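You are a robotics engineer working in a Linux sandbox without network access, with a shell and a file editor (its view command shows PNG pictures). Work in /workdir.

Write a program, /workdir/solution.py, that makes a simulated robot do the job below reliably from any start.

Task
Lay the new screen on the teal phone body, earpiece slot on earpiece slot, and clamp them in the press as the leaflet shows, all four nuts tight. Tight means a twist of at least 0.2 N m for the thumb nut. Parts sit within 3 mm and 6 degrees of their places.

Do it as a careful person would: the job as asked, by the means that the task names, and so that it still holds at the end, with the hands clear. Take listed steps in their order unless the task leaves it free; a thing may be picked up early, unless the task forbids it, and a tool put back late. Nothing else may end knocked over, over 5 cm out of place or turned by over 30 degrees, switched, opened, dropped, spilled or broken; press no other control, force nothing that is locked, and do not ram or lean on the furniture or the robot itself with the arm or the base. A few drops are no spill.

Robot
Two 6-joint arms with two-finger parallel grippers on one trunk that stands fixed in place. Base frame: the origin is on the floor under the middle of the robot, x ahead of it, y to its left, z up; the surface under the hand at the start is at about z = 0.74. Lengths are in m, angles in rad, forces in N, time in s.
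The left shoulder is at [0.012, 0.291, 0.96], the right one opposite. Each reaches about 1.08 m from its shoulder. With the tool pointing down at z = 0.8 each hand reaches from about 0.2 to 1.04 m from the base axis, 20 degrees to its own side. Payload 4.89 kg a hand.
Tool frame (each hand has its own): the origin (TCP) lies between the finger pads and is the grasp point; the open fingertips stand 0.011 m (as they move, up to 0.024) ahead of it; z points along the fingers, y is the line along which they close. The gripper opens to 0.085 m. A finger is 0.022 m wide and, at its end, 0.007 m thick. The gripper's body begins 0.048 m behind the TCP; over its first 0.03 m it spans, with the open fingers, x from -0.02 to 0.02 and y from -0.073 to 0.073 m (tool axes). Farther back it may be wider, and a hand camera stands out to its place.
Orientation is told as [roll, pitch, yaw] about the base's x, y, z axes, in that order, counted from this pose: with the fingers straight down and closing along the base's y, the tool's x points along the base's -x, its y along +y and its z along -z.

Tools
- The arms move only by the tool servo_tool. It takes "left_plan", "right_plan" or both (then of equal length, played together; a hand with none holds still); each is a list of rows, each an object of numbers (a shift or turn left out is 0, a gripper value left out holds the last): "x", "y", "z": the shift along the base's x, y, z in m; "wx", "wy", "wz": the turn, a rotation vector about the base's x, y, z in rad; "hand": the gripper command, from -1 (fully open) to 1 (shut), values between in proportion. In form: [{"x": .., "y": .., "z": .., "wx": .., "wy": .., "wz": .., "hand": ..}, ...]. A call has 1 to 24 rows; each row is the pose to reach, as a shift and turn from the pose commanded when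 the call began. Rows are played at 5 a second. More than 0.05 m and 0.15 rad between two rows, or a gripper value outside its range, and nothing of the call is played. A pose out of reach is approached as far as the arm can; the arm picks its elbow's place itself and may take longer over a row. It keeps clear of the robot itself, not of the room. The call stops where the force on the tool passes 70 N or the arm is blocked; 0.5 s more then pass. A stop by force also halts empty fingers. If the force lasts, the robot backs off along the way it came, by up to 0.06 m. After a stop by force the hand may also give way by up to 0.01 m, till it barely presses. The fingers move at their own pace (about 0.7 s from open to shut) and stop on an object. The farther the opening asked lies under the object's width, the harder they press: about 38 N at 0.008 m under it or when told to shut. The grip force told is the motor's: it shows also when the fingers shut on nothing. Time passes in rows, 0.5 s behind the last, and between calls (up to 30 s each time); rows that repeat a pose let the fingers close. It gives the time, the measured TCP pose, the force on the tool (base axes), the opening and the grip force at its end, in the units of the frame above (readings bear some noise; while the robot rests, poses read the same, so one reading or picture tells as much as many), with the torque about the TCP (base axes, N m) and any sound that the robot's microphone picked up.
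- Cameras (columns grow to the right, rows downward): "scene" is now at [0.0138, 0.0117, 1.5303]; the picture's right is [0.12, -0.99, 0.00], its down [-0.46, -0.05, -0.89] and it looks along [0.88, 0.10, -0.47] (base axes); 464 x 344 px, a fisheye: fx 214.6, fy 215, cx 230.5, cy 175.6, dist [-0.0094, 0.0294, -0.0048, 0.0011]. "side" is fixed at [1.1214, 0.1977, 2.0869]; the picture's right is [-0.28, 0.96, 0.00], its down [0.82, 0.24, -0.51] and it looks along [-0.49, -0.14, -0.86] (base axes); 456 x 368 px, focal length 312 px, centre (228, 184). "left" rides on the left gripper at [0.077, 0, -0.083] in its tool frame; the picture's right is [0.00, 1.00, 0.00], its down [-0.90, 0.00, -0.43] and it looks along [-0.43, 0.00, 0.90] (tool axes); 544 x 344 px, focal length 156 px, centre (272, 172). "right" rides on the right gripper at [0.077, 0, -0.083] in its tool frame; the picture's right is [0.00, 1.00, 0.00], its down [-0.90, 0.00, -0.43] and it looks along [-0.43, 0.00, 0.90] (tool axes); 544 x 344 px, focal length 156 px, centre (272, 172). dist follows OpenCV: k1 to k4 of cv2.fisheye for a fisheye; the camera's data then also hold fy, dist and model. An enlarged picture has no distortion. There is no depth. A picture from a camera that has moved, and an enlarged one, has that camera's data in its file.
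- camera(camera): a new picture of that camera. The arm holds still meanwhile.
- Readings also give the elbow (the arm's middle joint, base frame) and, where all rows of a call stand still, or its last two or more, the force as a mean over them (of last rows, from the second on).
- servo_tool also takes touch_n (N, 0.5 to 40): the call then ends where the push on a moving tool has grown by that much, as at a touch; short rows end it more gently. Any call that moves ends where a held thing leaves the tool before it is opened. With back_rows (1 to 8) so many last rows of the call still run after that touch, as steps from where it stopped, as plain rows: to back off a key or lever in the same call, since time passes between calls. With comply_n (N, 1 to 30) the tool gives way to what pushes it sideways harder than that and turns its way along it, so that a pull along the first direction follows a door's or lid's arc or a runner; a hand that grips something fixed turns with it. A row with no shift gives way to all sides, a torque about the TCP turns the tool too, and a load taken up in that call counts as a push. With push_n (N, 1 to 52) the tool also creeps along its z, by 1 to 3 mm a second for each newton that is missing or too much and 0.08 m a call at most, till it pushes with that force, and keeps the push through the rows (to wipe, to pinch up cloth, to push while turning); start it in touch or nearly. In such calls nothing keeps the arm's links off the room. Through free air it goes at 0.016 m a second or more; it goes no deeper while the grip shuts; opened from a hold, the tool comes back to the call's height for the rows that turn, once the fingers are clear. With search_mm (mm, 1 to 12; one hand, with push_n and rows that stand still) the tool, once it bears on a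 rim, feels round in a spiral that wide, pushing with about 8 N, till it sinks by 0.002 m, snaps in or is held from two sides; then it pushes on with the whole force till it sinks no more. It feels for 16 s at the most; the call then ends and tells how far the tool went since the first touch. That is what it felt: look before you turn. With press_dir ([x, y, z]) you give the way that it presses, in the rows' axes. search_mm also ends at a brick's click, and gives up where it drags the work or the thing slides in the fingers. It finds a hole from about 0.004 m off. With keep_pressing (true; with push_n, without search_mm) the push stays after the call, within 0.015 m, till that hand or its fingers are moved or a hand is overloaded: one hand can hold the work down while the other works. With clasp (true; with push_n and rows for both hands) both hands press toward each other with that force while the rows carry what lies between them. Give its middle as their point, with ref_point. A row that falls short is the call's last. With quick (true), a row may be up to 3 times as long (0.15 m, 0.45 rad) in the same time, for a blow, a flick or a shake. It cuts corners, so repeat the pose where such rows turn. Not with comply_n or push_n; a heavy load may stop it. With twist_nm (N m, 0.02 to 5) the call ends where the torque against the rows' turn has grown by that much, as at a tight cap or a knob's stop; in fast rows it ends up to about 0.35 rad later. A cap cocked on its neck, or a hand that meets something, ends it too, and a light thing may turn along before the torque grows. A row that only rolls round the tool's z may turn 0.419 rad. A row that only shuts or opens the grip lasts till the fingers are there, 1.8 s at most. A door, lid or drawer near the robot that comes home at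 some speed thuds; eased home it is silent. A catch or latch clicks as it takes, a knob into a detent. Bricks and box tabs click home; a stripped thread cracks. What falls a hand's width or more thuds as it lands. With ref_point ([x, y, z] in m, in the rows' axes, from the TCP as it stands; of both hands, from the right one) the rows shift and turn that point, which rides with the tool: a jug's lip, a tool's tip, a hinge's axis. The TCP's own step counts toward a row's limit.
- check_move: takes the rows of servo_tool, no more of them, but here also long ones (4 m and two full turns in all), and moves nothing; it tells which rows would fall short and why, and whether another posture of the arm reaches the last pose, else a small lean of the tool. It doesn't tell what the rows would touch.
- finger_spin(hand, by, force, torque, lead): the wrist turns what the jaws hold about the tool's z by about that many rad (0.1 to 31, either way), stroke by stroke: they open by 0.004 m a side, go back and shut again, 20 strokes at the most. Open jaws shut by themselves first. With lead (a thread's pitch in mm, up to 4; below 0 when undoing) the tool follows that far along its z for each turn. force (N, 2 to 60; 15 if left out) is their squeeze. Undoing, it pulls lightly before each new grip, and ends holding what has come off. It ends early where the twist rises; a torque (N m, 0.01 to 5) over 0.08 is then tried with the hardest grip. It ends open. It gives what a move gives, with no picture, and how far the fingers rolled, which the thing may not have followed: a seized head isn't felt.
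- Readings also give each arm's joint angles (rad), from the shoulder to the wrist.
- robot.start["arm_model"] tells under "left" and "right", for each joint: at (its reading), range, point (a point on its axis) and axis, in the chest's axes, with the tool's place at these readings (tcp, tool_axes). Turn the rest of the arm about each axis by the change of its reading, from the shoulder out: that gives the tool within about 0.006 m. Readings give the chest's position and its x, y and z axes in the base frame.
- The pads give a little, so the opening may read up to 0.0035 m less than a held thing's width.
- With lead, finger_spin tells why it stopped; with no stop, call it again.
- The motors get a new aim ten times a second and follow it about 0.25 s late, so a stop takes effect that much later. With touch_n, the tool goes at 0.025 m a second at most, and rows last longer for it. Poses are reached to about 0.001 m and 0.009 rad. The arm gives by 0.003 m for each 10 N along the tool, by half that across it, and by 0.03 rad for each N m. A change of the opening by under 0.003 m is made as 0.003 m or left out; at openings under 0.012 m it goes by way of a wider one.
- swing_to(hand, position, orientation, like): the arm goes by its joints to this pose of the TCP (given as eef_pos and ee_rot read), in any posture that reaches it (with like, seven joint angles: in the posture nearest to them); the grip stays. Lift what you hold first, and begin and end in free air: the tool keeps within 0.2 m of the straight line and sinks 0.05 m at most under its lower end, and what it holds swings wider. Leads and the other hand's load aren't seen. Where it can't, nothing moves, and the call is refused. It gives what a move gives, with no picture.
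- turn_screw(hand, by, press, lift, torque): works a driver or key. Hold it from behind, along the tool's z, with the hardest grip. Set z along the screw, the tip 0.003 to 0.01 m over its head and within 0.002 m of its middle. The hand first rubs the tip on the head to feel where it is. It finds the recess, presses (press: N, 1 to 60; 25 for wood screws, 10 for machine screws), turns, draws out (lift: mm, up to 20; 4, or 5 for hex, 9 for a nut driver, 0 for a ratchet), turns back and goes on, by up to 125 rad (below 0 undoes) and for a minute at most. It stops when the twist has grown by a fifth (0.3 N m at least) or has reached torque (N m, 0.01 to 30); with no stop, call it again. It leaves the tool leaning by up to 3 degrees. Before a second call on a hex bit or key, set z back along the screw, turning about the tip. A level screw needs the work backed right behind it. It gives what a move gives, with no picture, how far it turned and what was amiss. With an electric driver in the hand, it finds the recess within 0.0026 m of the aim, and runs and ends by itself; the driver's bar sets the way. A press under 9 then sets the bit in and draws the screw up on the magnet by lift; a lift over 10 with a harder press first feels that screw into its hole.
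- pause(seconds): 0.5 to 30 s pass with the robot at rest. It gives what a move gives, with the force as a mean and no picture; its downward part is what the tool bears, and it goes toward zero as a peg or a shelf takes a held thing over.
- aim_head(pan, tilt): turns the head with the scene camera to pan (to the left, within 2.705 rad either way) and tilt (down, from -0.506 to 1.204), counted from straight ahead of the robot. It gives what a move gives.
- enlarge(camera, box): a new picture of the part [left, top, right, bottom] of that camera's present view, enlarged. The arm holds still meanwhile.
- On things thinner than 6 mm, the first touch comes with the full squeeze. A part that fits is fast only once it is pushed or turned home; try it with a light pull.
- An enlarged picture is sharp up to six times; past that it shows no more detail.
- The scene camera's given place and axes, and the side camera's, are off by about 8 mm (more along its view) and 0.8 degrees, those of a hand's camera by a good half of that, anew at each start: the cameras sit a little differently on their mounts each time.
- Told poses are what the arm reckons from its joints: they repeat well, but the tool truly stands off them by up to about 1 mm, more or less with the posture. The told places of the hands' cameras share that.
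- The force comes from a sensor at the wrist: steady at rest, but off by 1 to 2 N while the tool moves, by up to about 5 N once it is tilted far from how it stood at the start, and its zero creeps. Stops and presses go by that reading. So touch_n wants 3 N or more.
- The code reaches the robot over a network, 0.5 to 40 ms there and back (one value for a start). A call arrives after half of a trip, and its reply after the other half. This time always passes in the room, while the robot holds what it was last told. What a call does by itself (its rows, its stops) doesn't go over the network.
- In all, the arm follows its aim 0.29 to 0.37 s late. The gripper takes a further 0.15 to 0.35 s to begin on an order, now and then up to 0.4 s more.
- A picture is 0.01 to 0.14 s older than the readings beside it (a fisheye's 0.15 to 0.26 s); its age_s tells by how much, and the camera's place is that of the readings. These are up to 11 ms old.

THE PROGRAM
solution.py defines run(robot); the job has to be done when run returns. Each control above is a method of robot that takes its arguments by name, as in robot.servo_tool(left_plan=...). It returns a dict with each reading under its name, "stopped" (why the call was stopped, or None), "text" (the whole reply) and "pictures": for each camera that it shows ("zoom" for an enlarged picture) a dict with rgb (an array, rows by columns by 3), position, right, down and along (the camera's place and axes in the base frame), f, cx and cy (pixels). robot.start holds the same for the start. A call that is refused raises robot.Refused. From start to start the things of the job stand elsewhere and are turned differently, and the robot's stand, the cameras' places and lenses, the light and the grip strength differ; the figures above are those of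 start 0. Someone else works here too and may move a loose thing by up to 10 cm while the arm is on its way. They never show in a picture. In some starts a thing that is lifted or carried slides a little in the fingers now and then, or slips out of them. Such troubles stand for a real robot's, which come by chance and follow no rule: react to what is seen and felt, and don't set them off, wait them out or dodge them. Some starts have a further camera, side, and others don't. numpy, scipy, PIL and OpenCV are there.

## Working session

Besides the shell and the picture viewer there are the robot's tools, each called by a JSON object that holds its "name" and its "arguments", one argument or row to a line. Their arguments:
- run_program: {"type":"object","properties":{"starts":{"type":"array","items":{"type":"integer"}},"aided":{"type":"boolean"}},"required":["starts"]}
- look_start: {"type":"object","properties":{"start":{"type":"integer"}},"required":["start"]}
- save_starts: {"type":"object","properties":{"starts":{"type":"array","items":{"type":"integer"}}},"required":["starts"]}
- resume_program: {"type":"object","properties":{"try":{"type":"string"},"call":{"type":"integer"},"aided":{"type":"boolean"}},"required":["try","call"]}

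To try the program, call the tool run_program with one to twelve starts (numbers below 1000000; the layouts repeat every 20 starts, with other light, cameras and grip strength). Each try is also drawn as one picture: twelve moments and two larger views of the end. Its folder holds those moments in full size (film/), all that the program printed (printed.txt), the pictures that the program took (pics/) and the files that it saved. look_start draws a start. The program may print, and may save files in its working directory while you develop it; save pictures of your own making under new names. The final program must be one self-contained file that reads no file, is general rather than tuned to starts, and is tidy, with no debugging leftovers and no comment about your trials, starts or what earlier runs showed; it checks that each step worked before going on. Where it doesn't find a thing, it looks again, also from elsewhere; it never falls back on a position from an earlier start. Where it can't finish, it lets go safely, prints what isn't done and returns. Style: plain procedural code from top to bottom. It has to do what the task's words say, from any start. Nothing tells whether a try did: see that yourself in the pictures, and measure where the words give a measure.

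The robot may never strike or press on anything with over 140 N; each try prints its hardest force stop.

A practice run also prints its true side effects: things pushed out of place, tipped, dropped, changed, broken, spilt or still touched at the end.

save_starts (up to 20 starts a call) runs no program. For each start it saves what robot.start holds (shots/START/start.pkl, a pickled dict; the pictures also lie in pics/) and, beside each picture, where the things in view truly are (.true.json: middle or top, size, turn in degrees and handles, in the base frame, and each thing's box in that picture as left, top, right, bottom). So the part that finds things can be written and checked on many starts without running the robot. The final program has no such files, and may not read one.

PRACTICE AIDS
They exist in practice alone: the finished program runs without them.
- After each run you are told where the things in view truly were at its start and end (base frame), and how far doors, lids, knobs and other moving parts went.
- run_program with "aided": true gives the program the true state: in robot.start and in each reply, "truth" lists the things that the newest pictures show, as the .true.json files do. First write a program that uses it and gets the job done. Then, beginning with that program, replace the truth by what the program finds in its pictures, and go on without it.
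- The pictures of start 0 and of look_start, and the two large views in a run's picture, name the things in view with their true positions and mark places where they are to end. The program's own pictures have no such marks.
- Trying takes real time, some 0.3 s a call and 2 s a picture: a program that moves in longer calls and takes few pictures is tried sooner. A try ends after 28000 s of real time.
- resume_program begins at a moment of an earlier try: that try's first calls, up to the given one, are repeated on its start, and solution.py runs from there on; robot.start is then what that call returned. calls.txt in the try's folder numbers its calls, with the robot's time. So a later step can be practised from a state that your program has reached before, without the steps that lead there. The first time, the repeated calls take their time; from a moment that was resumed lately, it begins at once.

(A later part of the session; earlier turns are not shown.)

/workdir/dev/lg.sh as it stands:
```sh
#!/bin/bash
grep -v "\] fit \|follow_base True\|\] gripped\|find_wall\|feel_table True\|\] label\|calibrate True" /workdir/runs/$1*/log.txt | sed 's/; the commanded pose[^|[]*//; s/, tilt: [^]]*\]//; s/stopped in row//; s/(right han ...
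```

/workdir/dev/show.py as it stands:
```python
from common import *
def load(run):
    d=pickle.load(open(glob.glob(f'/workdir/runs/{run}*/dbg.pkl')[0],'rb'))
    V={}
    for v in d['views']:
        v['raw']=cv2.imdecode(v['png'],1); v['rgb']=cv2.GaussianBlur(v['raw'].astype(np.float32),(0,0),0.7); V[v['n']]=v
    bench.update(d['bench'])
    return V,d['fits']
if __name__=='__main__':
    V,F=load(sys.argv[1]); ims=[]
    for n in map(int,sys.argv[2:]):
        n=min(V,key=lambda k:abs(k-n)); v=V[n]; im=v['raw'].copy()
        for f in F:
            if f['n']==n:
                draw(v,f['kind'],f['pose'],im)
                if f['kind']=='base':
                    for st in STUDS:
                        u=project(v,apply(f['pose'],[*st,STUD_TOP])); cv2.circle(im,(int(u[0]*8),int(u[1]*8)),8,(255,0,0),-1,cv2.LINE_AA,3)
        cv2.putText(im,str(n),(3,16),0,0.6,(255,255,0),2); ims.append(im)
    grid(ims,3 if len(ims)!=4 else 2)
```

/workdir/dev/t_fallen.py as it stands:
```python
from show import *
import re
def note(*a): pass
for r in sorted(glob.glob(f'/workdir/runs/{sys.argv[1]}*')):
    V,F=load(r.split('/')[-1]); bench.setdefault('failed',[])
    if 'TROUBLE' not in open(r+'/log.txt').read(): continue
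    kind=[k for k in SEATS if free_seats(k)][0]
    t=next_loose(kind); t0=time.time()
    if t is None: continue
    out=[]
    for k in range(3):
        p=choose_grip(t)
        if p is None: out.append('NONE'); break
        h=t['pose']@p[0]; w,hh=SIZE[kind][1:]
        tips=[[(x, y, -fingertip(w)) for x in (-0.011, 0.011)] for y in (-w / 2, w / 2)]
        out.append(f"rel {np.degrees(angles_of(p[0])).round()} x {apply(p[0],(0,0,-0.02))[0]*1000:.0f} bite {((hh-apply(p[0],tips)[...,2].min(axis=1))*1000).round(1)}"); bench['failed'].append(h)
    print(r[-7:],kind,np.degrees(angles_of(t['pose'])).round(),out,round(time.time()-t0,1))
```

{"name": "run_program", "arguments": {
  "starts": [60,63,65,68,69,71],
  "aided": true
}}

```text
start 60: the program ran to its end; ended at 640 s after 412 calls; force stops 0; side effects: none; picture: runs/023_start60/film.png
truly, at the start (base frame, m): press base middle [0.85, -0.183, 0.766], turned -82.0 degrees; silicone bed middle [0.74, 0.017, 0.758], turned -86.0 degrees; bare phone body middle [0.83, 0.024, 0.76], turned -86.0 degrees; new screen middle [0.92, 0.031, 0.757], turned -86.0 degrees; soft pad middle [0.81, -0.379, 0.758], turned -93.0 degrees; pressure plate middle [0.9, -0.385, 0.759], turned -93.0 degrees; clamp bar middle [0.656, -0.36, 0.744], turned 170.0 degrees; clamp bar middle [0.717, -0.416, 0.744], turned 7.0 degrees; stop sleeve middle [0.713, -0.121, 0.751], turned -172.0 degrees; stop sleeve middle [0.656, -0.13, 0.751], turned -125.0 degrees; stop sleeve middle [0.679, -0.252, 0.751], turned 78.0 degrees; stop sleeve middle [0.959, -0.087, 0.751], turned -86.0 degrees; thumb nut middle [0.653, -0.032, 0.747], turned -108.0 degrees; thumb nut middle [0.998, -0.219, 0.747], turned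 161.0 degrees; thumb nut middle [0.699, -0.168, 0.747], turned -17.0 degrees; thumb nut middle [0.736, -0.244, 0.747], turned -5.0 degrees
truly, at the end (base frame, m): press base middle [0.85, -0.183, 0.766], turned -82.0 degrees; silicone bed middle [0.851, -0.183, 0.756], turned 98.0 degrees; bare phone body middle [0.85, -0.183, 0.762], turned -83.0 degrees; new screen middle [0.852, -0.182, 0.766], turned -82.0 degrees; soft pad middle [0.81, -0.379, 0.758], turned -93.0 degrees; pressure plate middle [0.9, -0.385, 0.759], turned -93.0 degrees; clamp bar middle [0.656, -0.36, 0.744], turned 170.0 degrees; clamp bar middle [0.717, -0.416, 0.744], turned 7.0 degrees; stop sleeve middle [0.713, -0.121, 0.751], turned -172.0 degrees; stop sleeve middle [0.656, -0.13, 0.751], turned -125.0 degrees; stop sleeve middle [0.679, -0.252, 0.751], turned 78.0 degrees; stop sleeve middle [0.959, -0.087, 0.751], turned -86.0 degrees; thumb nut middle [0.653, -0.032, 0.747], turned -108.0 degrees; thumb nut middle [0.998, -0.219, 0.747], turned 161.0 degrees; thumb nut middle [0.699, -0.168, 0.747], turned -17.0 degrees; thumb nut middle [0.736, -0.244, 0.747], turned -5.0 degrees
TROUBLE the screen is not in its place
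Not done: the screen is not in its place. Still to be fitted: screen, pad, plate, sleeve, bar, nut.

start 63: the program ran to its end; ended at 789 s after 490 calls; force stops 0; side effects: none; picture: runs/023_start63/film.png
truly, at the start (base frame, m): press base middle [0.803, -0.284, 0.766], turned 177.0 degrees; silicone bed middle [0.615, -0.077, 0.758], turned -92.0 degrees; bare phone body middle [0.705, -0.08, 0.76], turned -92.0 degrees; new screen middle [0.795, -0.082, 0.757], turned -92.0 degrees; soft pad middle [0.71, -0.475, 0.758], turned -90.0 degrees; pressure plate middle [0.8, -0.475, 0.759], turned -90.0 degrees; clamp bar middle [0.615, -0.637, 0.744], turned -80.0 degrees; clamp bar middle [0.625, -0.503, 0.744], turned 166.0 degrees; stop sleeve middle [0.876, -0.104, 0.751], turned 146.0 degrees; stop sleeve middle [0.639, -0.357, 0.751], turned -5.0 degrees; stop sleeve middle [0.884, -0.448, 0.751], turned 0.0 degrees; stop sleeve middle [0.641, -0.195, 0.751], turned -57.0 degrees; thumb nut middle [0.627, -0.307, 0.747], turned -104.0 degrees; thumb nut middle [0.541, -0.216, 0.747], turned 27.0 degrees; thumb nut middle [0.562, -0.341, 0.747], turned -71.0 degrees; thumb nut middle [0.539, -0.058, 0.747], turned -51.0 degrees
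truly, at the end (base frame, m): press base middle [0.803, -0.284, 0.766], turned 177.0 degrees; silicone bed middle [0.803, -0.284, 0.756], turned 177.0 degrees; bare phone body middle [0.803, -0.284, 0.762], turned 177.0 degrees; new screen middle [0.803, -0.284, 0.765], turned 177.0 degrees; soft pad middle [0.803, -0.283, 0.768], turned -3.0 degrees; pressure plate middle [0.803, -0.284, 0.773], turned 176.0 degrees; clamp bar middle [0.615, -0.637, 0.744], turned -80.0 degrees; clamp bar middle [0.625, -0.503, 0.744], turned 166.0 degrees; stop sleeve middle [0.876, -0.104, 0.751], turned 146.0 degrees; stop sleeve middle [0.639, -0.357, 0.751], turned -5.0 degrees; stop sleeve middle [0.884, -0.448, 0.751], turned 0.0 degrees; stop sleeve middle [0.621, -0.18, 0.751], turned 124.0 degrees; thumb nut middle [0.627, -0.307, 0.747], turned -104.0 degrees; thumb nut middle [0.541, -0.216, 0.747], turned 27.0 degrees; thumb nut middle [0.562, -0.341, 0.747], turned -71.0 degrees; thumb nut middle [0.539, -0.058, 0.747], turned -51.0 degrees
Done: the screen is clamped and all four nuts are tight.

start 65: the program ran to its end; ended at 835 s after 502 calls; force stops 0; side effects: none; picture: runs/023_start65/film.png
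truly, at the start (base frame, m): press base middle [0.711, -0.278, 0.766], turned -97.0 degrees; silicone bed middle [0.563, -0.091, 0.758], turned -87.0 degrees; bare phone body middle [0.652, -0.087, 0.76], turned -87.0 degrees; new screen middle [0.742, -0.082, 0.757], turned -87.0 degrees; soft pad middle [0.677, -0.484, 0.758], turned -97.0 degrees; pressure plate middle [0.767, -0.496, 0.759], turned -97.0 degrees; clamp bar middle [0.525, -0.444, 0.744], turned 53.0 degrees; clamp bar middle [0.544, -0.6, 0.744], turned 44.0 degrees; stop sleeve middle [0.848, -0.211, 0.751], turned -84.0 degrees; stop sleeve middle [0.513, -0.345, 0.751], turned -122.0 degrees; stop sleeve middle [0.477, -0.163, 0.751], turned 69.0 degrees; stop sleeve middle [0.618, -0.197, 0.751], turned -79.0 degrees; thumb nut middle [0.844, -0.158, 0.747], turned -45.0 degrees; thumb nut middle [0.497, -0.282, 0.747], turned 39.0 degrees; thumb nut middle [0.593, -0.291, 0.747], turned 119.0 degrees; thumb nut middle [0.485, -0.034, 0.747], turned -102.0 degrees
truly, at the end (base frame, m): press base middle [0.711, -0.278, 0.766], turned -97.0 degrees; silicone bed middle [0.71, -0.279, 0.756], turned -97.0 degrees; bare phone body middle [0.71, -0.278, 0.762], turned -97.0 degrees; new screen middle [0.709, -0.278, 0.766], turned -97.0 degrees; soft pad middle [0.698, -0.363, 0.761], turned -3.0 degrees; pressure plate middle [0.767, -0.496, 0.759], turned -97.0 degrees; clamp bar middle [0.525, -0.444, 0.744], turned 53.0 degrees; clamp bar middle [0.544, -0.6, 0.744], turned 44.0 degrees; stop sleeve middle [0.848, -0.211, 0.751], turned -84.0 degrees; stop sleeve middle [0.513, -0.345, 0.751], turned -122.0 degrees; stop sleeve middle [0.477, -0.163, 0.751], turned 69.0 degrees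; stop sleeve middle [0.618, -0.197, 0.751], turned -80.0 degrees; thumb nut middle [0.844, -0.158, 0.747], turned -45.0 degrees; thumb nut middle [0.497, -0.282, 0.747], turned 39.0 degrees; thumb nut middle [0.593, -0.291, 0.747], turned 119.0 degrees; thumb nut middle [0.485, -0.034, 0.747], turned -102.0 degrees
TROUBLE the pad is not in its place
Not done: the pad is not in its place. Still to be fitted: pad, plate, sleeve, bar, nut.

start 68: the program ran to its end; ended at 547 s after 348 calls; force stops 0; side effects: none; picture: runs/023_start68/film.png
truly, at the start (base frame, m): press base middle [0.73, -0.164, 0.766], turned -97.0 degrees; silicone bed middle [0.57, 0.015, 0.758], turned -90.0 degrees; bare phone body middle [0.66, 0.015, 0.76], turned -90.0 degrees; new screen middle [0.75, 0.015, 0.757], turned -90.0 degrees; soft pad middle [0.659, -0.387, 0.758], turned -91.0 degrees; pressure plate middle [0.749, -0.388, 0.759], turned -91.0 degrees; clamp bar middle [0.556, -0.492, 0.744], turned -40.0 degrees; clamp bar middle [0.83, -0.36, 0.744], turned -3.0 degrees; stop sleeve middle [0.695, 0.135, 0.751], turned -3.0 degrees; stop sleeve middle [0.825, -0.054, 0.751], turned 179.0 degrees; stop sleeve middle [0.596, -0.262, 0.751], turned -96.0 degrees; stop sleeve middle [0.594, -0.148, 0.751], turned -98.0 degrees; thumb nut middle [0.571, -0.197, 0.747], turned -106.0 degrees; thumb nut middle [0.517, -0.3, 0.747], turned 97.0 degrees; thumb nut middle [0.613, -0.095, 0.747], turned -158.0 degrees; thumb nut middle [0.495, 0.012, 0.747], turned 123.0 degrees
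truly, at the end (base frame, m): press base middle [0.73, -0.164, 0.766], turned -97.0 degrees; silicone bed middle [0.73, -0.165, 0.756], turned -97.0 degrees; bare phone body middle [0.73, -0.164, 0.762], turned -98.0 degrees; new screen middle [0.73, -0.166, 0.766], turned -97.0 degrees; soft pad middle [0.73, -0.165, 0.769], turned 83.0 degrees; pressure plate middle [0.73, -0.164, 0.774], turned 83.0 degrees; clamp bar middle [0.556, -0.492, 0.744], turned -40.0 degrees; clamp bar middle [0.83, -0.36, 0.744], turned -3.0 degrees; stop sleeve middle [0.695, 0.135, 0.751], turned -3.0 degrees; stop sleeve middle [0.825, -0.054, 0.751], turned 179.0 degrees; stop sleeve middle [0.596, -0.262, 0.751], turned -96.0 degrees; stop sleeve middle [0.594, -0.148, 0.751], turned -98.0 degrees; thumb nut middle [0.571, -0.197, 0.747], turned -106.0 degrees; thumb nut middle [0.517, -0.3, 0.747], turned 97.0 degrees; thumb nut middle [0.613, -0.095, 0.747], turned -158.0 degrees; thumb nut middle [0.495, 0.012, 0.747], turned 123.0 degrees
Done: the screen is clamped and all four nuts are tight.

start 69: the program ran to its end; ended at 584 s after 371 calls; force stops 0; side effects: none; picture: runs/023_start69/film.png
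truly, at the start (base frame, m): press base middle [0.746, -0.169, 0.766], turned -88.0 degrees; silicone bed middle [0.618, 0.033, 0.758], turned -89.0 degrees; bare phone body middle [0.708, 0.034, 0.76], turned -89.0 degrees; new screen middle [0.798, 0.035, 0.757], turned -89.0 degrees; soft pad middle [0.745, -0.416, 0.758], turned -68.0 degrees; pressure plate middle [0.829, -0.382, 0.759], turned -68.0 degrees; clamp bar middle [0.562, -0.406, 0.744], turned 1.0 degrees; clamp bar middle [0.61, -0.398, 0.744], turned 6.0 degrees; stop sleeve middle [0.836, -0.076, 0.751], turned -56.0 degrees; stop sleeve middle [0.558, -0.246, 0.751], turned 74.0 degrees; stop sleeve middle [0.653, -0.343, 0.751], turned 116.0 degrees; stop sleeve middle [0.54, 0.06, 0.751], turned 164.0 degrees; thumb nut middle [0.628, -0.241, 0.747], turned 143.0 degrees; thumb nut middle [0.608, -0.154, 0.747], turned -102.0 degrees; thumb nut middle [0.883, -0.134, 0.747], turned 96.0 degrees; thumb nut middle [0.532, -0.318, 0.747], turned -122.0 degrees
truly, at the end (base frame, m): press base middle [0.746, -0.169, 0.766], turned -88.0 degrees; silicone bed middle [0.746, -0.169, 0.756], turned -88.0 degrees; bare phone body middle [0.746, -0.169, 0.762], turned -88.0 degrees; new screen middle [0.746, -0.168, 0.765], turned -88.0 degrees; soft pad middle [0.746, -0.169, 0.768], turned 92.0 degrees; pressure plate middle [0.746, -0.169, 0.773], turned 91.0 degrees; clamp bar middle [0.562, -0.406, 0.744], turned 1.0 degrees; clamp bar middle [0.61, -0.398, 0.744], turned 6.0 degrees; stop sleeve middle [0.836, -0.076, 0.751], turned -56.0 degrees; stop sleeve middle [0.558, -0.246, 0.751], turned 74.0 degrees; stop sleeve middle [0.653, -0.343, 0.751], turned 116.0 degrees; stop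 sleeve middle [0.54, 0.06, 0.751], turned 164.0 degrees; thumb nut middle [0.628, -0.241, 0.747], turned 143.0 degrees; thumb nut middle [0.608, -0.154, 0.747], turned -102.0 degrees; thumb nut middle [0.883, -0.134, 0.747], turned 96.0 degrees; thumb nut middle [0.532, -0.318, 0.747], turned -122.0 degrees
Done: the screen is clamped and all four nuts are tight.

start 71: the program ran to its end; ended at 498 s after 293 calls; force stops 0; side effects: none; picture: runs/023_start71/film.png
truly, at the start (base frame, m): press base middle [0.745, -0.216, 0.766], turned -5.0 degrees; silicone bed middle [0.62, 0.015, 0.758], turned -90.0 degrees; bare phone body middle [0.71, 0.015, 0.76], turned -90.0 degrees; new screen middle [0.8, 0.015, 0.757], turned -90.0 degrees; soft pad middle [0.741, -0.4, 0.758], turned -91.0 degrees; pressure plate middle [0.831, -0.401, 0.759], turned -91.0 degrees; clamp bar middle [0.584, -0.346, 0.744], turned 4.0 degrees; clamp bar middle [0.636, -0.352, 0.744], turned 16.0 degrees; stop sleeve middle [0.632, -0.165, 0.751], turned -138.0 degrees; stop sleeve middle [0.722, -0.112, 0.751], turned 51.0 degrees; stop sleeve middle [0.593, -0.247, 0.751], turned 45.0 degrees; thumb nut middle [0.614, -0.117, 0.747], turned -112.0 degrees; thumb nut middle [0.534, -0.032, 0.747], turned 149.0 degrees; thumb nut middle [0.528, 0.05, 0.747], turned -78.0 degrees; thumb nut middle [0.589, -0.18, 0.747], turned 16.0 degrees; slim plug middle [0.633, 0.202, 0.743], turned 90.0 degrees
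truly, at the end (base frame, m): press base middle [0.745, -0.216, 0.766], turned -5.0 degrees; silicone bed middle [0.744, -0.215, 0.756], turned 175.0 degrees; bare phone body middle [0.745, -0.215, 0.762], turned -5.0 degrees; new screen middle [0.745, -0.216, 0.765], turned -5.0 degrees; soft pad middle [0.744, -0.215, 0.768], turned -5.0 degrees; pressure plate middle [0.794, -0.326, 0.757], turned -130.0 degrees; clamp bar middle [0.584, -0.346, 0.744], turned 4.0 degrees; clamp bar middle [0.636, -0.352, 0.744], turned 16.0 degrees; stop sleeve middle [0.632, -0.165, 0.751], turned -138.0 degrees; stop sleeve middle [0.89, -0.066, 0.751], turned -20.0 degrees; stop sleeve middle [0.693, -0.133, 0.751], turned 85.0 degrees; stop sleeve middle [0.593, -0.247, 0.751], turned 45.0 degrees; thumb nut middle [0.614, -0.117, 0.747], turned -112.0 degrees; thumb nut middle [0.534, -0.032, 0.747], turned 149.0 degrees; thumb nut middle [0.528, 0.05, 0.747], turned -78.0 degrees; thumb nut middle [0.589, -0.18, 0.747], turned 16.0 degrees
TROUBLE the hand has no room to take the plate
Not done: the hand has no room to take the plate. Still to be fitted: plate, sleeve, bar, nut.
```

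```bash
cd /workdir; cat > dev/drops.sh <<'E'
#!/bin/bash
for r in /workdir/runs/$1*; do echo == ${r##*/}; /workdir/dev/lg.sh ${r##*/} 190 | grep "TRUTH\|PLACED\|blocked\|missed\|left the\|False\|push\|TROUBLE\|lying" | sed 's/| w.*//; s/ t[0-9]*\]/]/' | awk '/PLACED/{printf "%s%s%s ", $1,"+",$3; nl=1; next} {if(nl)print ""; nl=0; print}' | head -${2:-30}; echo; done
E
chmod +x dev/drops.sh; dev/drops.sh 023 26
```

```text
== 023_start60
[44] TRUTH [([0.829, -0.143, 0.819], 133.0, 1)] 
[58]+bed 
[72] TRUTH [([0.836, -0.091, 0.77], -80.0, 18)] 
[79] locate body False 0.0 [  3.   4. -82.] [ 846.8 -185.8  750.9] vs truth [ 10.6 -95.1 -15.6] tilt 18 
[125]+body 
[150] TRUTH [([0.81, -0.094, 0.772], -87.0, 23)] 
[157] locate screen False 0.2357 [   4.   -0. -173.] [ 847.3 -174.6  761.1] vs truth [ 37.3 -80.6  -9.9] tilt 23 
[208] missed screen 
[215] push [  0.   0. -83.] [-0.005   0.0397] 
[225] locate screen False 0.3714 [-6.  1. 97.] [ 846.7 -142.7  763.9] vs truth [-5.4 39.3 -1.2] tilt 1 
[240] locate screen False 0.2679 [ 40. -11. 104.] [ 878.3 -174.5  745.7] vs truth [ 26.9   7.6 -19.6] tilt 1 
[255] locate screen False 0.15 [14. 20. 14.] [ 850.4 -233.6  762.9] vs truth [ -1.2 -51.8  -2.2] tilt 1 
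[270] locate screen False 0.4429 [  4.  -1. -83.] [ 850.2 -173.2  765.1] vs truth [-1.9  8.9  0.1] tilt 1 
[285] locate screen False 0.0821 [ -11.   24. -175.] [ 843.9 -129.9  754.4] vs truth [ -8.5  51.8 -10.7] tilt 1 
[299] locate screen False 0.225 [   4.    2. -180.] [690.4 157.9 745.4] vs truth [-161.6  340.   -19.6] tilt 1 
[314] locate screen False 0.1464 [  -2.   13. -172.] [ 862.  -230.2  730.8] vs truth [  9.8 -48.3 -34.2] tilt 1 
[328] locate screen False 0.3607 [ 41.   1. -90.] [652.6 184.4 757. ] vs truth [-200.1  366.4   -8.3] tilt 1 
[343] locate screen False 0.1679 [ -4.  14. -92.] [ 874.  -196.5  776.8] vs truth [ 22.  -14.7  11.8] tilt 1 
[358] locate screen False 0.0857 [   7.    7. -173.] [ 846.8 -128.8  742.7] vs truth [ -5.4  53.3 -22.3] tilt 1 
[373] locate screen False 0.1571 [-4. 16.  6.] [ 855.1 -233.3  746.8] vs truth [  3.4 -51.2 -18.2] tilt 1 
[388] locate screen False 0.2821 [29. -3. 99.] [ 878.3 -170.8  730.9] vs truth [ 26.8  11.3 -34.3] tilt 1 
[402] locate screen False 0.1536 [   1.   -1. -180.] [691.9 149.5 746. ] vs truth [-160.1  331.5  -19. ] tilt 1 
[412] TROUBLE the screen is not in its place 

== 023_start63
[45] TRUTH [([0.734, -0.218, 0.755], -151.0, 13)] 
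[52] locate bed False 0.0 [ 0.  0. -3.] [ 803.4 -284.8  748.3] vs truth [ 69.4 -66.8  -4.7] tilt 13 
[99]+bed 
[108] STOP servo_tool  4 : the held thing left the tool[0.7051, -0.0794, 0.8399] 
[113] push [ 0.  0. 90.] [ 0.   -0.02] 
[122] push [ 0.  0. 90.] [-0.   -0.02] 
[152] TRUTH [([0.731, -0.197, 0.751], -169.0, 16)] 
[159] locate body False 0.0 [  1.  -0. 177.] [ 809.4 -289.1  750.1] vs truth [ 78.4 -92.    2.6] tilt 16 
[177] STOP servo_tool  3 : the held thing left the tool[0.7094, -0.1957, 0.8027] 
[215]+body 
[241] TRUTH [([0.648, -0.094, 0.754], -92.0, 10)] 
[247] locate screen False 0.5286 [-4.  0. 88.] [ 647.6 -103.6  746.6] vs truth [-0.4 -9.6 -6.4] tilt 10 
[295]+screen 
[307] TRUTH [([0.761, -0.363, 0.76], -29.0, 4)] 
[314] locate pad False 0.0 [  0.   0. 170.] [ 796.5 -299.3  748.3] vs truth [35.5 63.7 -9.7] tilt 4 
[361]+pad 
[373] TRUTH [([0.814, -0.374, 0.754], -20.0, 5)] 
[380] locate plate False 0.0 [-27.  16. 167.] [ 798.4 -292.6  764.9] vs truth [-16.6  80.3  13.5] tilt 5 
[413] STOP servo_tool  9 : the held thing left the tool[0.7341, -0.2079, 0.8358] 
[440] STOP servo_tool  6 : the held thing left the tool[0.682, -0.1505, 0.8378] 
[464] STOP servo_tool  4 : the held thing left the tool[0.6133, -0.0769, 0.8402] 
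[489]+plate 
== 023_start65
[45] TRUTH [([0.606, -0.151, 0.764], -91.0, 9)] 
[52] locate bed False 0.0 [ 0.  0. 83.] [ 710.8 -278.8  747.6] vs truth [ 104.8 -127.8  -14.4] tilt 9 
[99]+bed 
[111] TRUTH [([0.661, -0.105, 0.76], -90.0, 0)] 
[118] locate body False 0.0 [  0.   0. -97.] [ 704.4 -283.8  749.1] vs truth [  43.4 -178.8   -7.4] tilt 0 
[139] STOP servo_tool  10 : the held thing left the tool[0.5606, -0.0926, 0.7911] 
[178]+body 
[191] TRUTH [([0.74, -0.11, 0.757], -88.0, 0)] 
[198] locate screen False 0.0 [21. -3. 84.] [ 709.7 -277.4  755.7] vs truth [ -29.9 -167.5   -0.3] tilt 0 
[250] missed screen 
[257] push [ 0.  0. 84.] [-0.0022 -0.0199] 
[267] locate screen False 0.4893 [ -1.  -2. -98.] [ 709.6 -269.5  762.1] vs truth [ 0.6  8.5 -2.9] tilt 1 
[282] locate screen False 0.15 [44.  3. -8.] [ 702.7 -326.6  752.1] vs truth [ -6.4 -49.3 -13.2] tilt 1 
[297]+screen 
[309] TRUTH [([0.698, -0.363, 0.761], -3.0, 41)] 
[316] push [  0.   0. -92.] [0.0008 0.02  ] 
[326] push [  0.   0. -92.] [0.0009 0.02  ] 
[336] push [  0.   0. -92.] [0.0009 0.02  ] 
[346] push [  0.   0. -92.] [0.0009 0.02  ] 
[356] push [  0.   0. -92.] [0.0009 0.02  ] 
[366] push [  0.   0. -92.] [0.0008 0.02  ] 
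[376] push [  0.   0. -92.] [0.0008 0.02  ] 
[386] push [  0.   0. -92.] [0.0009 0.02  ] 
[396] push [  0.   0. -92.] [0.0008 0.02  ] 
[406] push [  0.   0. -92.] [0.0008 0.02  ] 
[416] push [  0.   0. -92.] [0.0008 0.02  ] 

== 023_start68
[44] TRUTH [([0.577, 0.008, 0.758], -90.0, 0)] 
[51] locate bed False 0.0 [ 0.  0. 84.] [ 703.8 -133.7  748.2] vs truth [ 126.8 -141.7   -7.8] tilt 0 
[99]+bed 
[111] TRUTH [([0.683, -0.027, 0.759], -90.0, 4)] 
[118] locate body False 0.0 [  0.   0. -97.] [ 734.2 -171.   751.3] vs truth [  51.2 -144.    -4.2] tilt 4 
[164]+body 
[176] TRUTH [([0.721, -0.154, 0.771], -96.0, 5)] 
[183] locate screen False 0.3714 [ 48.   6. -96.] [ 728.  -164.5  752.7] vs truth [  6.2 -10.5 -17.6] tilt 5 
[197] locate screen False 0.3015 [ 9. -0. 90.] [823.3 180.5 741.3] vs truth [102.4 334.5 -28.7] tilt 5 
[244]+screen 
[256] TRUTH [([0.715, -0.224, 0.779], 44.0, 27)] 
[296]+pad 
[308] TRUTH [([0.749, -0.371, 0.759], -78.0, 0)] 
[347]+plate 
== 023_start69
[45] TRUTH [([0.681, -0.057, 0.761], -96.0, 22)] 
[52] locate bed False 0.0 [ 0.  0. 92.] [ 746.3 -170.   747.8] vs truth [  65.3 -113.   -11.2] tilt 22 
[97]+bed 
[109] TRUTH [([0.733, -0.097, 0.775], -89.0, 30)] 
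[116] locate body False 0.1265 [ 34. -16. 110.] [ 770.6 -141.2  783.4] vs truth [ 39.7 -44.3  11.2] tilt 30 
[163]+body 
[176] TRUTH [([0.779, -0.066, 0.773], -100.0, 30)] 
[183] locate screen False 0.2429 [-4.  0.  2.] [ 742.8 -160.7  761.2] vs truth [-36.2 -94.6 -10.8] tilt 30 
[229]+screen 
[241] TRUTH [([0.745, -0.264, 0.766], -79.0, 23)] 
[248] locate pad False 0.0 [-15.  13.  86.] [ 748.5 -169.9  750. ] vs truth [  3.1  94.6 -14.1] tilt 23 
[296]+pad 
[308] TRUTH [([0.79, -0.265, 0.752], 5.0, 18)] 
[315] push [  0.   0. -85.] [0.0199 0.0018] 
[330] STOP servo_tool  4 : the held thing left the tool[0.8563, -0.2691, 0.8258] 
[370]+plate 
== 023_start71
[45] TRUTH [([0.652, -0.044, 0.76], -111.0, 15)] 
[51] locate bed False 0.0 [ 0.  0. 36.] [ 693.  -116.1  748.5] vs truth [ 41.  -72.1  -9.5] tilt 15 
[96]+bed 
[108] TRUTH [([0.745, -0.214, 0.77], -3.0, 17)] 
[159]+body 
[171] TRUTH [([0.746, -0.093, 0.746], -30.0, 5)] 
[177] locate screen False 0.0 [-36.   2. -30.] [ 757.3 -155.8  760.9] vs truth [ 11.6 -62.3  15.7] tilt 5 
[223]+screen 
[235] TRUTH [([0.747, -0.242, 0.786], -11.0, 30)] 
[273]+pad 
[285] TRUTH [([0.794, -0.326, 0.757], -130.0, 11)] 
[292] TROUBLE the hand has no room to take the plate 
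```

```bash
cd /workdir; dev/lg.sh 023_start60 190 | awk -F'[[ ]' '$2>=170 && $2<=216' | cut -c1-170;  dev/lg.sh 023_start65 190 | awk -F'[[ ]' '$2>=225 && $2<=258' | cut -c1-170; dev/lg.sh 023_start63 190 | awk -F'[[ ]' '$2>=395 && $2<=480' | grep -v survey| cut -c1-170; cd dev; python3 show.py 023_start60 196 201 204 223; python3 t_fallen.py 023_start71
```

```text
[171 t272] locate screen True 0.925 [ -0. -23. -87.] [810.4 -94.2 771.2] vs truth [0.3 0.1 0.1] tilt 23 | w 0.0852 g 0.0
[171 t272] plan screen [ 0. 23. 93.] [0.8296 0.0268 0.7563] | w 0.0852 g 0.0
[178 t286] lifted screen | w 0.0556 g 36.9
[186 t299] locate screen True 0.9821 [ -1.  -0. -89.] [829.8  26.4 756.4] vs truth [-0.2 -0.6  0.4] tilt 0 | w 0.0852 g 0.0
[186 t299] plan screen [ 0.  0. 91.] [ 0.8507 -0.1837  0.7646] | w 0.0852 g 0.0
[191 t311] lifted screen | w 0.0556 g 36.7
[193 t312] slide screen 0.9674 0.5348 [ 0.0528 -0.2278 -0.6804] -0.7576 | w 0.0556 g 36.8
[196 t316] put screen 0.0006 | w 0.0556 g 36.7
[197 t316] slide screen 0.7609 0.3926 [-0.0414 -0.229  -0.4685] -0.4382 | w 0.0556 g 36.7
[197 t316] off [-0.203   0.526   0.5994] [-0.1146 -0.0004  0.1237] | w 0.0556 g 36.7
[204 t323] locate screen True 0.8679 [  4.  -0. -83.] [ 850.6 -182.8  765.8] vs truth [-0.5  0.2  0.8] tilt 1 | w 0.0852 g 0.1
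[204 t323] plan screen [  4.  24. -81.] [0.7396 0.0178 0.7563] | w 0.0852 g 0.1
[208 t334] missed screen | w 0.0488 g 2.6
[215 t342] locate screen True 0.8679 [  7.  -1. -83.] [ 851.8 -182.4  765. ] vs truth [-0.3 -0.4 -0. ] tilt 1 | w 0.0844 g 0.1
[215 t342] push [  0.   0. -83.] [-0.005   0.0397] | w 0.0844 g 0.1
[225 t352] locate screen True 0.7464 [ -0.   1. -85.] [559.6 -92.7 755.1] vs truth [-0.3 -0.7 -0.9] tilt 0 | w 0.0848 g 0.0
[225 t352] plan screen [ 0.  0. 95.] [ 0.7103 -0.2778  0.7639] | w 0.0848 g 0.0
[230 t366] lifted screen | w 0.0556 g 26.1
[232 t368] slide screen 1.0 0.353 [ 0.113   0.0454 -0.3905] -0.3304 | w 0.0556 g 25.4
[236 t373] put screen 0.0004 | w 0.0556 g 25.9
[237 t373] slide screen 0.9677 0.0616 [-0.0999  0.0141 -0.1112] 0.0254 | w 0.0556 g 25.9
[237 t373] off [-0.1413 -0.0654  0.4044] [0.2857 0.1165 0.1576] | w 0.0556 g 25.9
[244 t380] locate screen True 0.875 [ -3.  -0. -96.] [ 709.2 -278.9  765.1] vs truth [-0.8  0.1  0.1] tilt 1 | w 0.0844 g 0.1
[244 t380] plan screen [ -3.  24. -98.] [ 0.56   -0.0923  0.7556] | w 0.0844 g 0.1
[250 t394] missed screen | w 0.048 g 1.6
[257 t402] locate screen True 0.7893 [  4.   1. -96.] [ 706.8 -278.2  764.6] vs truth [-2.2 -0.2 -0.4] tilt 1 | w 0.0852 g 0.0
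[257 t402] push [ 0.  0. 84.] [-0.0022 -0.0199] | w 0.0852 g 0.0
[399 t642] lifted plate | w 0.0589 g 27.0
[407 t657] locate plate True 0.9958 [ -0.   0. -90.] [614.6 -77.8 756.6] vs truth [0.7 0.2 0.6] tilt 0 | w 0.0851 g 0.0
[407 t657] plan plate [ 0.  0. 90.] [ 0.8029 -0.284   0.7706] | w 0.0851 g 0.0
[412 t668] lifted plate | w 0.0589 g 27.2
[413 t670] STOP servo_tool  9 : the held thing left the tool[0.7341, -0.2079, 0.8358] | w 0.0504 g 0.0
[419 t675] locate plate True 0.9667 [ 3. -6. 52.] [ 696.7 -184.   749.5] vs truth [ 0.7 -0.4  1.4] tilt 7 | w 0.0851 g 0.1
[419 t675] plan plate [ 3. -6. 52.] [ 0.614  -0.0772  0.7563] | w 0.0851 g 0.1
[426 t689] lifted plate | w 0.0589 g 26.3
[434 t703] locate plate True 0.9917 [-0. -0. 90.] [613.9 -77.1 756.9] vs truth [-0.1 -0.2  0.9] tilt 0 | w 0.0851 g 0.0
[434 t703] plan plate [ 0.  0. 90.] [ 0.8029 -0.284   0.7706] | w 0.0851 g 0.0
[439 t714] lifted plate | w 0.0591 g 27.2
[440 t715] STOP servo_tool  6 : the held thing left the tool[0.682, -0.1505, 0.8378] | w 0.0504 g 0.1
[446 t721] locate plate True 0.8042 [-2.  2. 66.] [ 659.3 -126.4  760. ] vs truth [ 0.2 -0.2 -0. ] tilt 3 | w 0.0844 g 0.1
[446 t721] plan plate [-2.  2. 66.] [ 0.614  -0.0772  0.7563] | w 0.0844 g 0.1
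[451 t733] lifted plate | w 0.0591 g 26.4
[459 t746] locate plate True 0.9458 [-0. -1. 90.] [614.1 -77.3 756.3] vs truth [ 0.1 -0.3  0.3] tilt 0 | w 0.0851 g 0.0
[459 t746] plan plate [ 0.  0. 90.] [ 0.8029 -0.284   0.7706] | w 0.0851 g 0.0
[464 t756] STOP servo_tool  4 : the held thing left the tool[0.6133, -0.0769, 0.8402] | w 0.0504 g 0.0
[464 t756] lifted plate | w 0.0504 g 0.0
[469 t763] locate plate True 0.9708 [-0. -0. 90.] [614.8 -76.5 756.7] vs truth [-0.2  0.5  0.7] tilt 0 | w 0.0844 g 0.1
[469 t763] plan plate [  0.   0. -91.] [ 0.8029 -0.284   0.7706] | w 0.0844 g 0.1
[474 t774] lifted plate | w 0.0589 g 26.5
[476 t777] slide plate 0.9868 2.7859 [ 0.6613  0.0741 -3.2789] -0.1036 | w 0.0589 g 26.7
start71 plate [ 0.  2. 50.] ['NONE'] 0.4
```

View /workdir/m1.png

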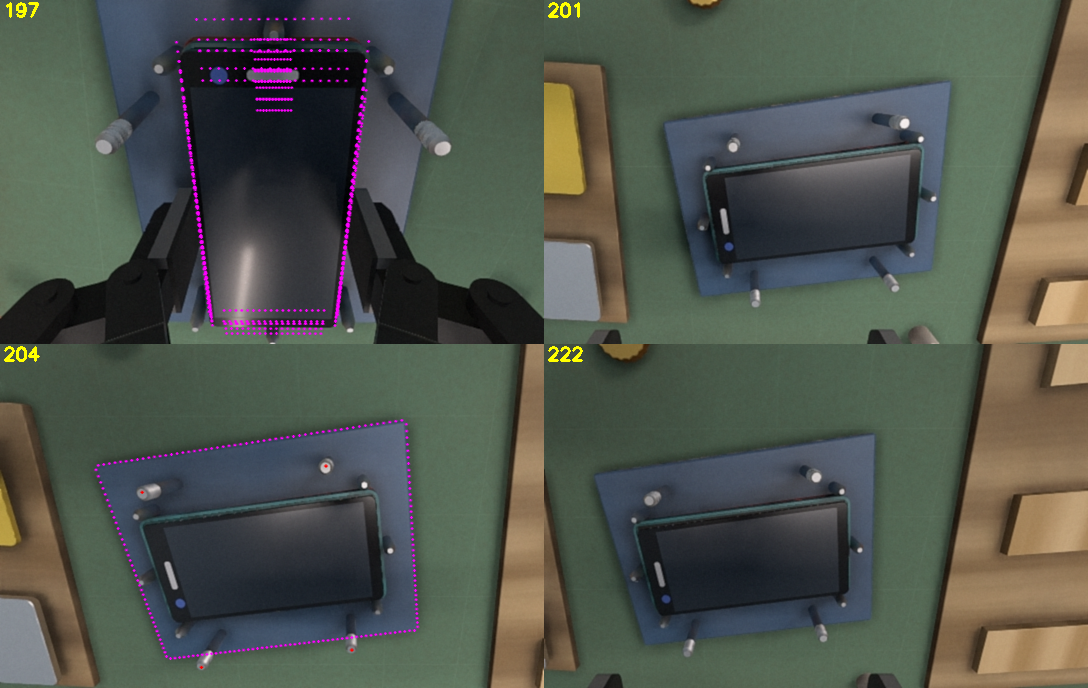

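```bash
cd /workdir; ls; wc -l src/*.py; cat build.sh; cat src/a_head.py
```

```text
__pycache__
build.sh
dev
m1.png
m2.png
m_scene.png
pics
runs
shots
solution.py
src
src_v1
start0
summ.py
  171 src/a_head.py
  285 src/b_vision.py
  190 src/c_room.py
  125 src/d_motion.py
  194 src/e_survey.py
  134 src/f_locate.py
  359 src/g_handle.py
   54 src/z_debug.py
 1512 total
#!/bin/bash
cd /workdir
if [ "$1" = final ]; then cat src/[a-y]_*.py | grep -v '^ *note(' > solution.py
else cat src/[a-z]_*.py > solution.py
  if [ -n "$1" ]; then python3 - "$@" <<'P'
import sys
s=open('solution.py').read()
open('solution.py','w').write(s.replace('#OPTIONS\n','\n'.join(sys.argv[2:])+'\n'+open(sys.argv[1]).read()))
P
  fi
fi
python3 -m py_compile solution.py && wc -l solution.py
"""Lay a new screen on a phone body and clamp both in the screen press.

The right arm does the work and finds everything with its hand camera.
A pose is a 4 x 4 matrix. A part's origin is the middle of its underside and
its x runs along its length, toward the earpiece on the body and the screen.
The hand's origin is the TCP; its z points up the wrist, its fingers close
along its y, and its camera stands out along its -x.
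"""
from itertools import product

import cv2
import numpy as np
from scipy import fft, ndimage
from scipy.optimize import least_squares
from scipy.spatial.transform import Rotation

# Length, width and height of the parts.
SIZE = {
    "base": (0.160, 0.116, 0.014),
    "bed": (0.124, 0.059, 0.004),
    "body": (0.124, 0.059, 0.007),
    "screen": (0.121, 0.056, 0.002),
    "pad": (0.124, 0.059, 0.004),
    "plate": (0.124, 0.059, 0.006),
    "sleeve": (0.016, 0.016, 0.023),
    "lying sleeve": (0.023, 0.016, 0.016),
    "bar": (0.110, 0.018, 0.008),
    "nut": (0.026, 0.026, 0.014),
}
LAYERS = ("bed", "body", "screen", "pad", "plate")
BORE = {"sleeve": 0.0035, "nut": 0.0033}
BEVEL = {"screen": 0.0002, "plate": 0.0005, "bar": 0.0002, "nut": 0.00025}
RIM_HEIGHT = {"sleeve": 0.023, "nut": 0.008}
STUDS = ((0.040, 0.0445), (-0.040, -0.0445), (0.040, -0.0445), (-0.040, 0.0445))
PINS = ((0.056, 0.0326), (0.056, -0.0326), (-0.056, 0.0326), (-0.056, -0.0326), (0.0652, 0.0), (-0.0652, 0.0))
STUD_TOP, PIN_TOP = 0.053, 0.036
PITCH_MM = 1.0
SLOT = 0.0532
BOARD_HEIGHT, REST_HEIGHT = 0.008, 0.016

# The leaflet's steps: the places of each part on the base, as x, y, z and yaw.
SEATS = {
    "bed": [(0.0, 0.0, 0.014, 0.0)],
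    "body": [(0.0, 0.0, 0.018, 0.0)],
    "screen": [(0.0, 0.0, 0.0243, 0.0)],
    "pad": [(0.0, 0.0, 0.0263, 0.0)],
    "plate": [(0.0, 0.0, 0.0303, 0.0)],
    "sleeve": [(x, y, 0.014, 0.0) for x, y in STUDS],
    "bar": [(x, 0.0, 0.037, np.pi / 2) for x, _ in STUDS[:2]],
    "nut": [(x, y, 0.045, 0.0) for x, y in STUDS],
}
STACK_TOP = 0.037

# The twist that a nut is tightened to, and the least that counts as tight (N m).
TWIST_WANTED, TWIST_NEEDED = 0.32, 0.24

# How far the fingertips stay above a part's underside. They are rounded, so
# they have to reach below the thin parts, which overhang their rests.
GRIP_HEIGHT = {"bed": -0.0025, "body": 0.0, "screen": -0.0035, "pad": -0.0025, "plate": -0.001,
               "sleeve": 0.012, "lying sleeve": 0.001, "bar": 0.001, "nut": 0.003}

# Ranges of log(red / green), log(blue / green) and log brightness, after a
# white balance on the green mat.
COLOUR = {
    "mat": ((-0.30, -0.11), (-0.29, -0.11), (-0.9, 0.5)),
    "wood": ((0.10, 0.55), (-0.45, -0.15), (-1.0, 0.5)),
    "paper": ((-0.08, 0.12), (-0.15, 0.08), (-0.1, 2.0)),
    "orange": ((0.12, 0.50), (-1.20, -0.35), (-0.3, 2.0)),
    "base": ((-0.40, -0.07), (0.06, 0.36), (-1.2, 0.6)),
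    "bed": ((0.50, 1.40), (-0.45, 0.10), (-1.6, 0.6)),
    "body": ((-1.20, -0.22), (-0.12, 0.20), (-1.6, 0.6)),
    "screen": ((-0.32, 0.08), (-0.06, 0.30), (-3.5, -0.15)),
    "pad": ((-0.12, 0.32), (-1.50, -0.50), (-0.6, 2.0)),
    "plate": ((-0.14, 0.08), (-0.09, 0.14), (-0.15, 2.0)),
    "sleeve": ((-0.08, 0.10), (-0.14, 0.08), (0.0, 2.0)),
    "lying sleeve": ((-0.08, 0.10), (-0.14, 0.08), (-0.6, 2.0)),
    "bar": ((-0.20, 0.12), (-0.07, 0.20), (-3.5, -0.15)),
    "nut": ((-0.12, 0.42), (-1.50, -0.40), (-0.5, 2.0)),
    "nut in glare": ((-0.14, 0.13), (-0.70, -0.10), (0.40, 2.0)),
    "grey": ((-0.17, 0.12), (-0.15, 0.14), (-2.5, 2.0)),
}

# The colour just inside a part's outline, where it is not the part's own.
RIM_COLOUR = {"body": "plate", "plate": "grey", "sleeve": "grey", "lying sleeve": "grey"}

# Mixes of red, green and blue that are higher on a part than around it.
CONTRAST = {"base": (0.0, -1.5, 1.5), "bed": (1.0, -1.0, 0.0), "pad": (0.5, 0.5, -1.0),
            "body": (0.6, 0.6, 0.6), "screen": (-0.6, -0.6, -0.6)}

# The right arm: first joint, link lengths and offsets.
SHOULDER = np.array([0.06, -0.42, 0.96])
ARM_LENGTH, ARM_OFFSET, WRIST_LINK, HAND_LENGTH = 0.817, 0.134, 0.1, 0.242
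WIDEST = 0.085
LEANS = np.radians((0, -8, 8, -16, 16, -24, 24, -32, 32, -40, 40, -48, 48))

# The robot with its last reply, and what the program has learnt about the bench.
arm = {}
bench = {}


class Trouble(Exception):
    """A step that could not be done."""


# ---------------------------------------------------------------- geometry

def pose(position, rotation=(0.0, 0.0, 0.0)):
    """Pose from a position and a rotation vector."""
    matrix = np.eye(4)
    matrix[:3, :3] = Rotation.from_rotvec(rotation).as_matrix()
    matrix[:3, 3] = position
    return matrix


def flat_pose(x, y, z, yaw=0.0):
    return pose((x, y, z), (0.0, 0.0, yaw))


def hand_pose(position, angles=(0.0, 0.0, 0.0)):
    """Pose from a position and roll, pitch and yaw."""
    return pose(position, Rotation.from_euler("xyz", angles).as_rotvec())


def angles_of(matrix):
    return Rotation.from_matrix(matrix[:3, :3]).as_euler("xyz")


def raised(matrix, by):
    return pose((0.0, 0.0, by)) @ matrix


def backed(hand, by):
    """The hand drawn back to a pose so much higher, square to the line along which it closes."""
    way = (0, 0, 1) - hand[2, 1] * hand[:3, 1]
    return pose(by * way / way[2]) @ hand


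def tilt_of(matrix):
    return np.arccos(np.clip(matrix[2, 2], -1, 1))


def apply(matrix, points):
    return np.asarray(points, float) @ matrix[:3, :3].T + matrix[:3, 3]


def inverse(matrix):
    return np.linalg.inv(matrix)


def yaw_of(matrix):
    return np.arctan2(matrix[1, 0], matrix[0, 0])


def level(matrix):
    return flat_pose(*matrix[:3, 3], yaw_of(matrix))


def wrap(angle, period=2 * np.pi):
    return (angle + period / 2) % period - period / 2


def apart(a, b):
    """Level distance between two poses."""
    return np.linalg.norm(a[:2, 3] - b[:2, 3])


def fingertip(opening):
    """How far the fingertips stand ahead of the TCP at this opening."""
    return np.sqrt(0.06 ** 2 - (opening / 2 - 0.0055) ** 2) - 0.0359
```

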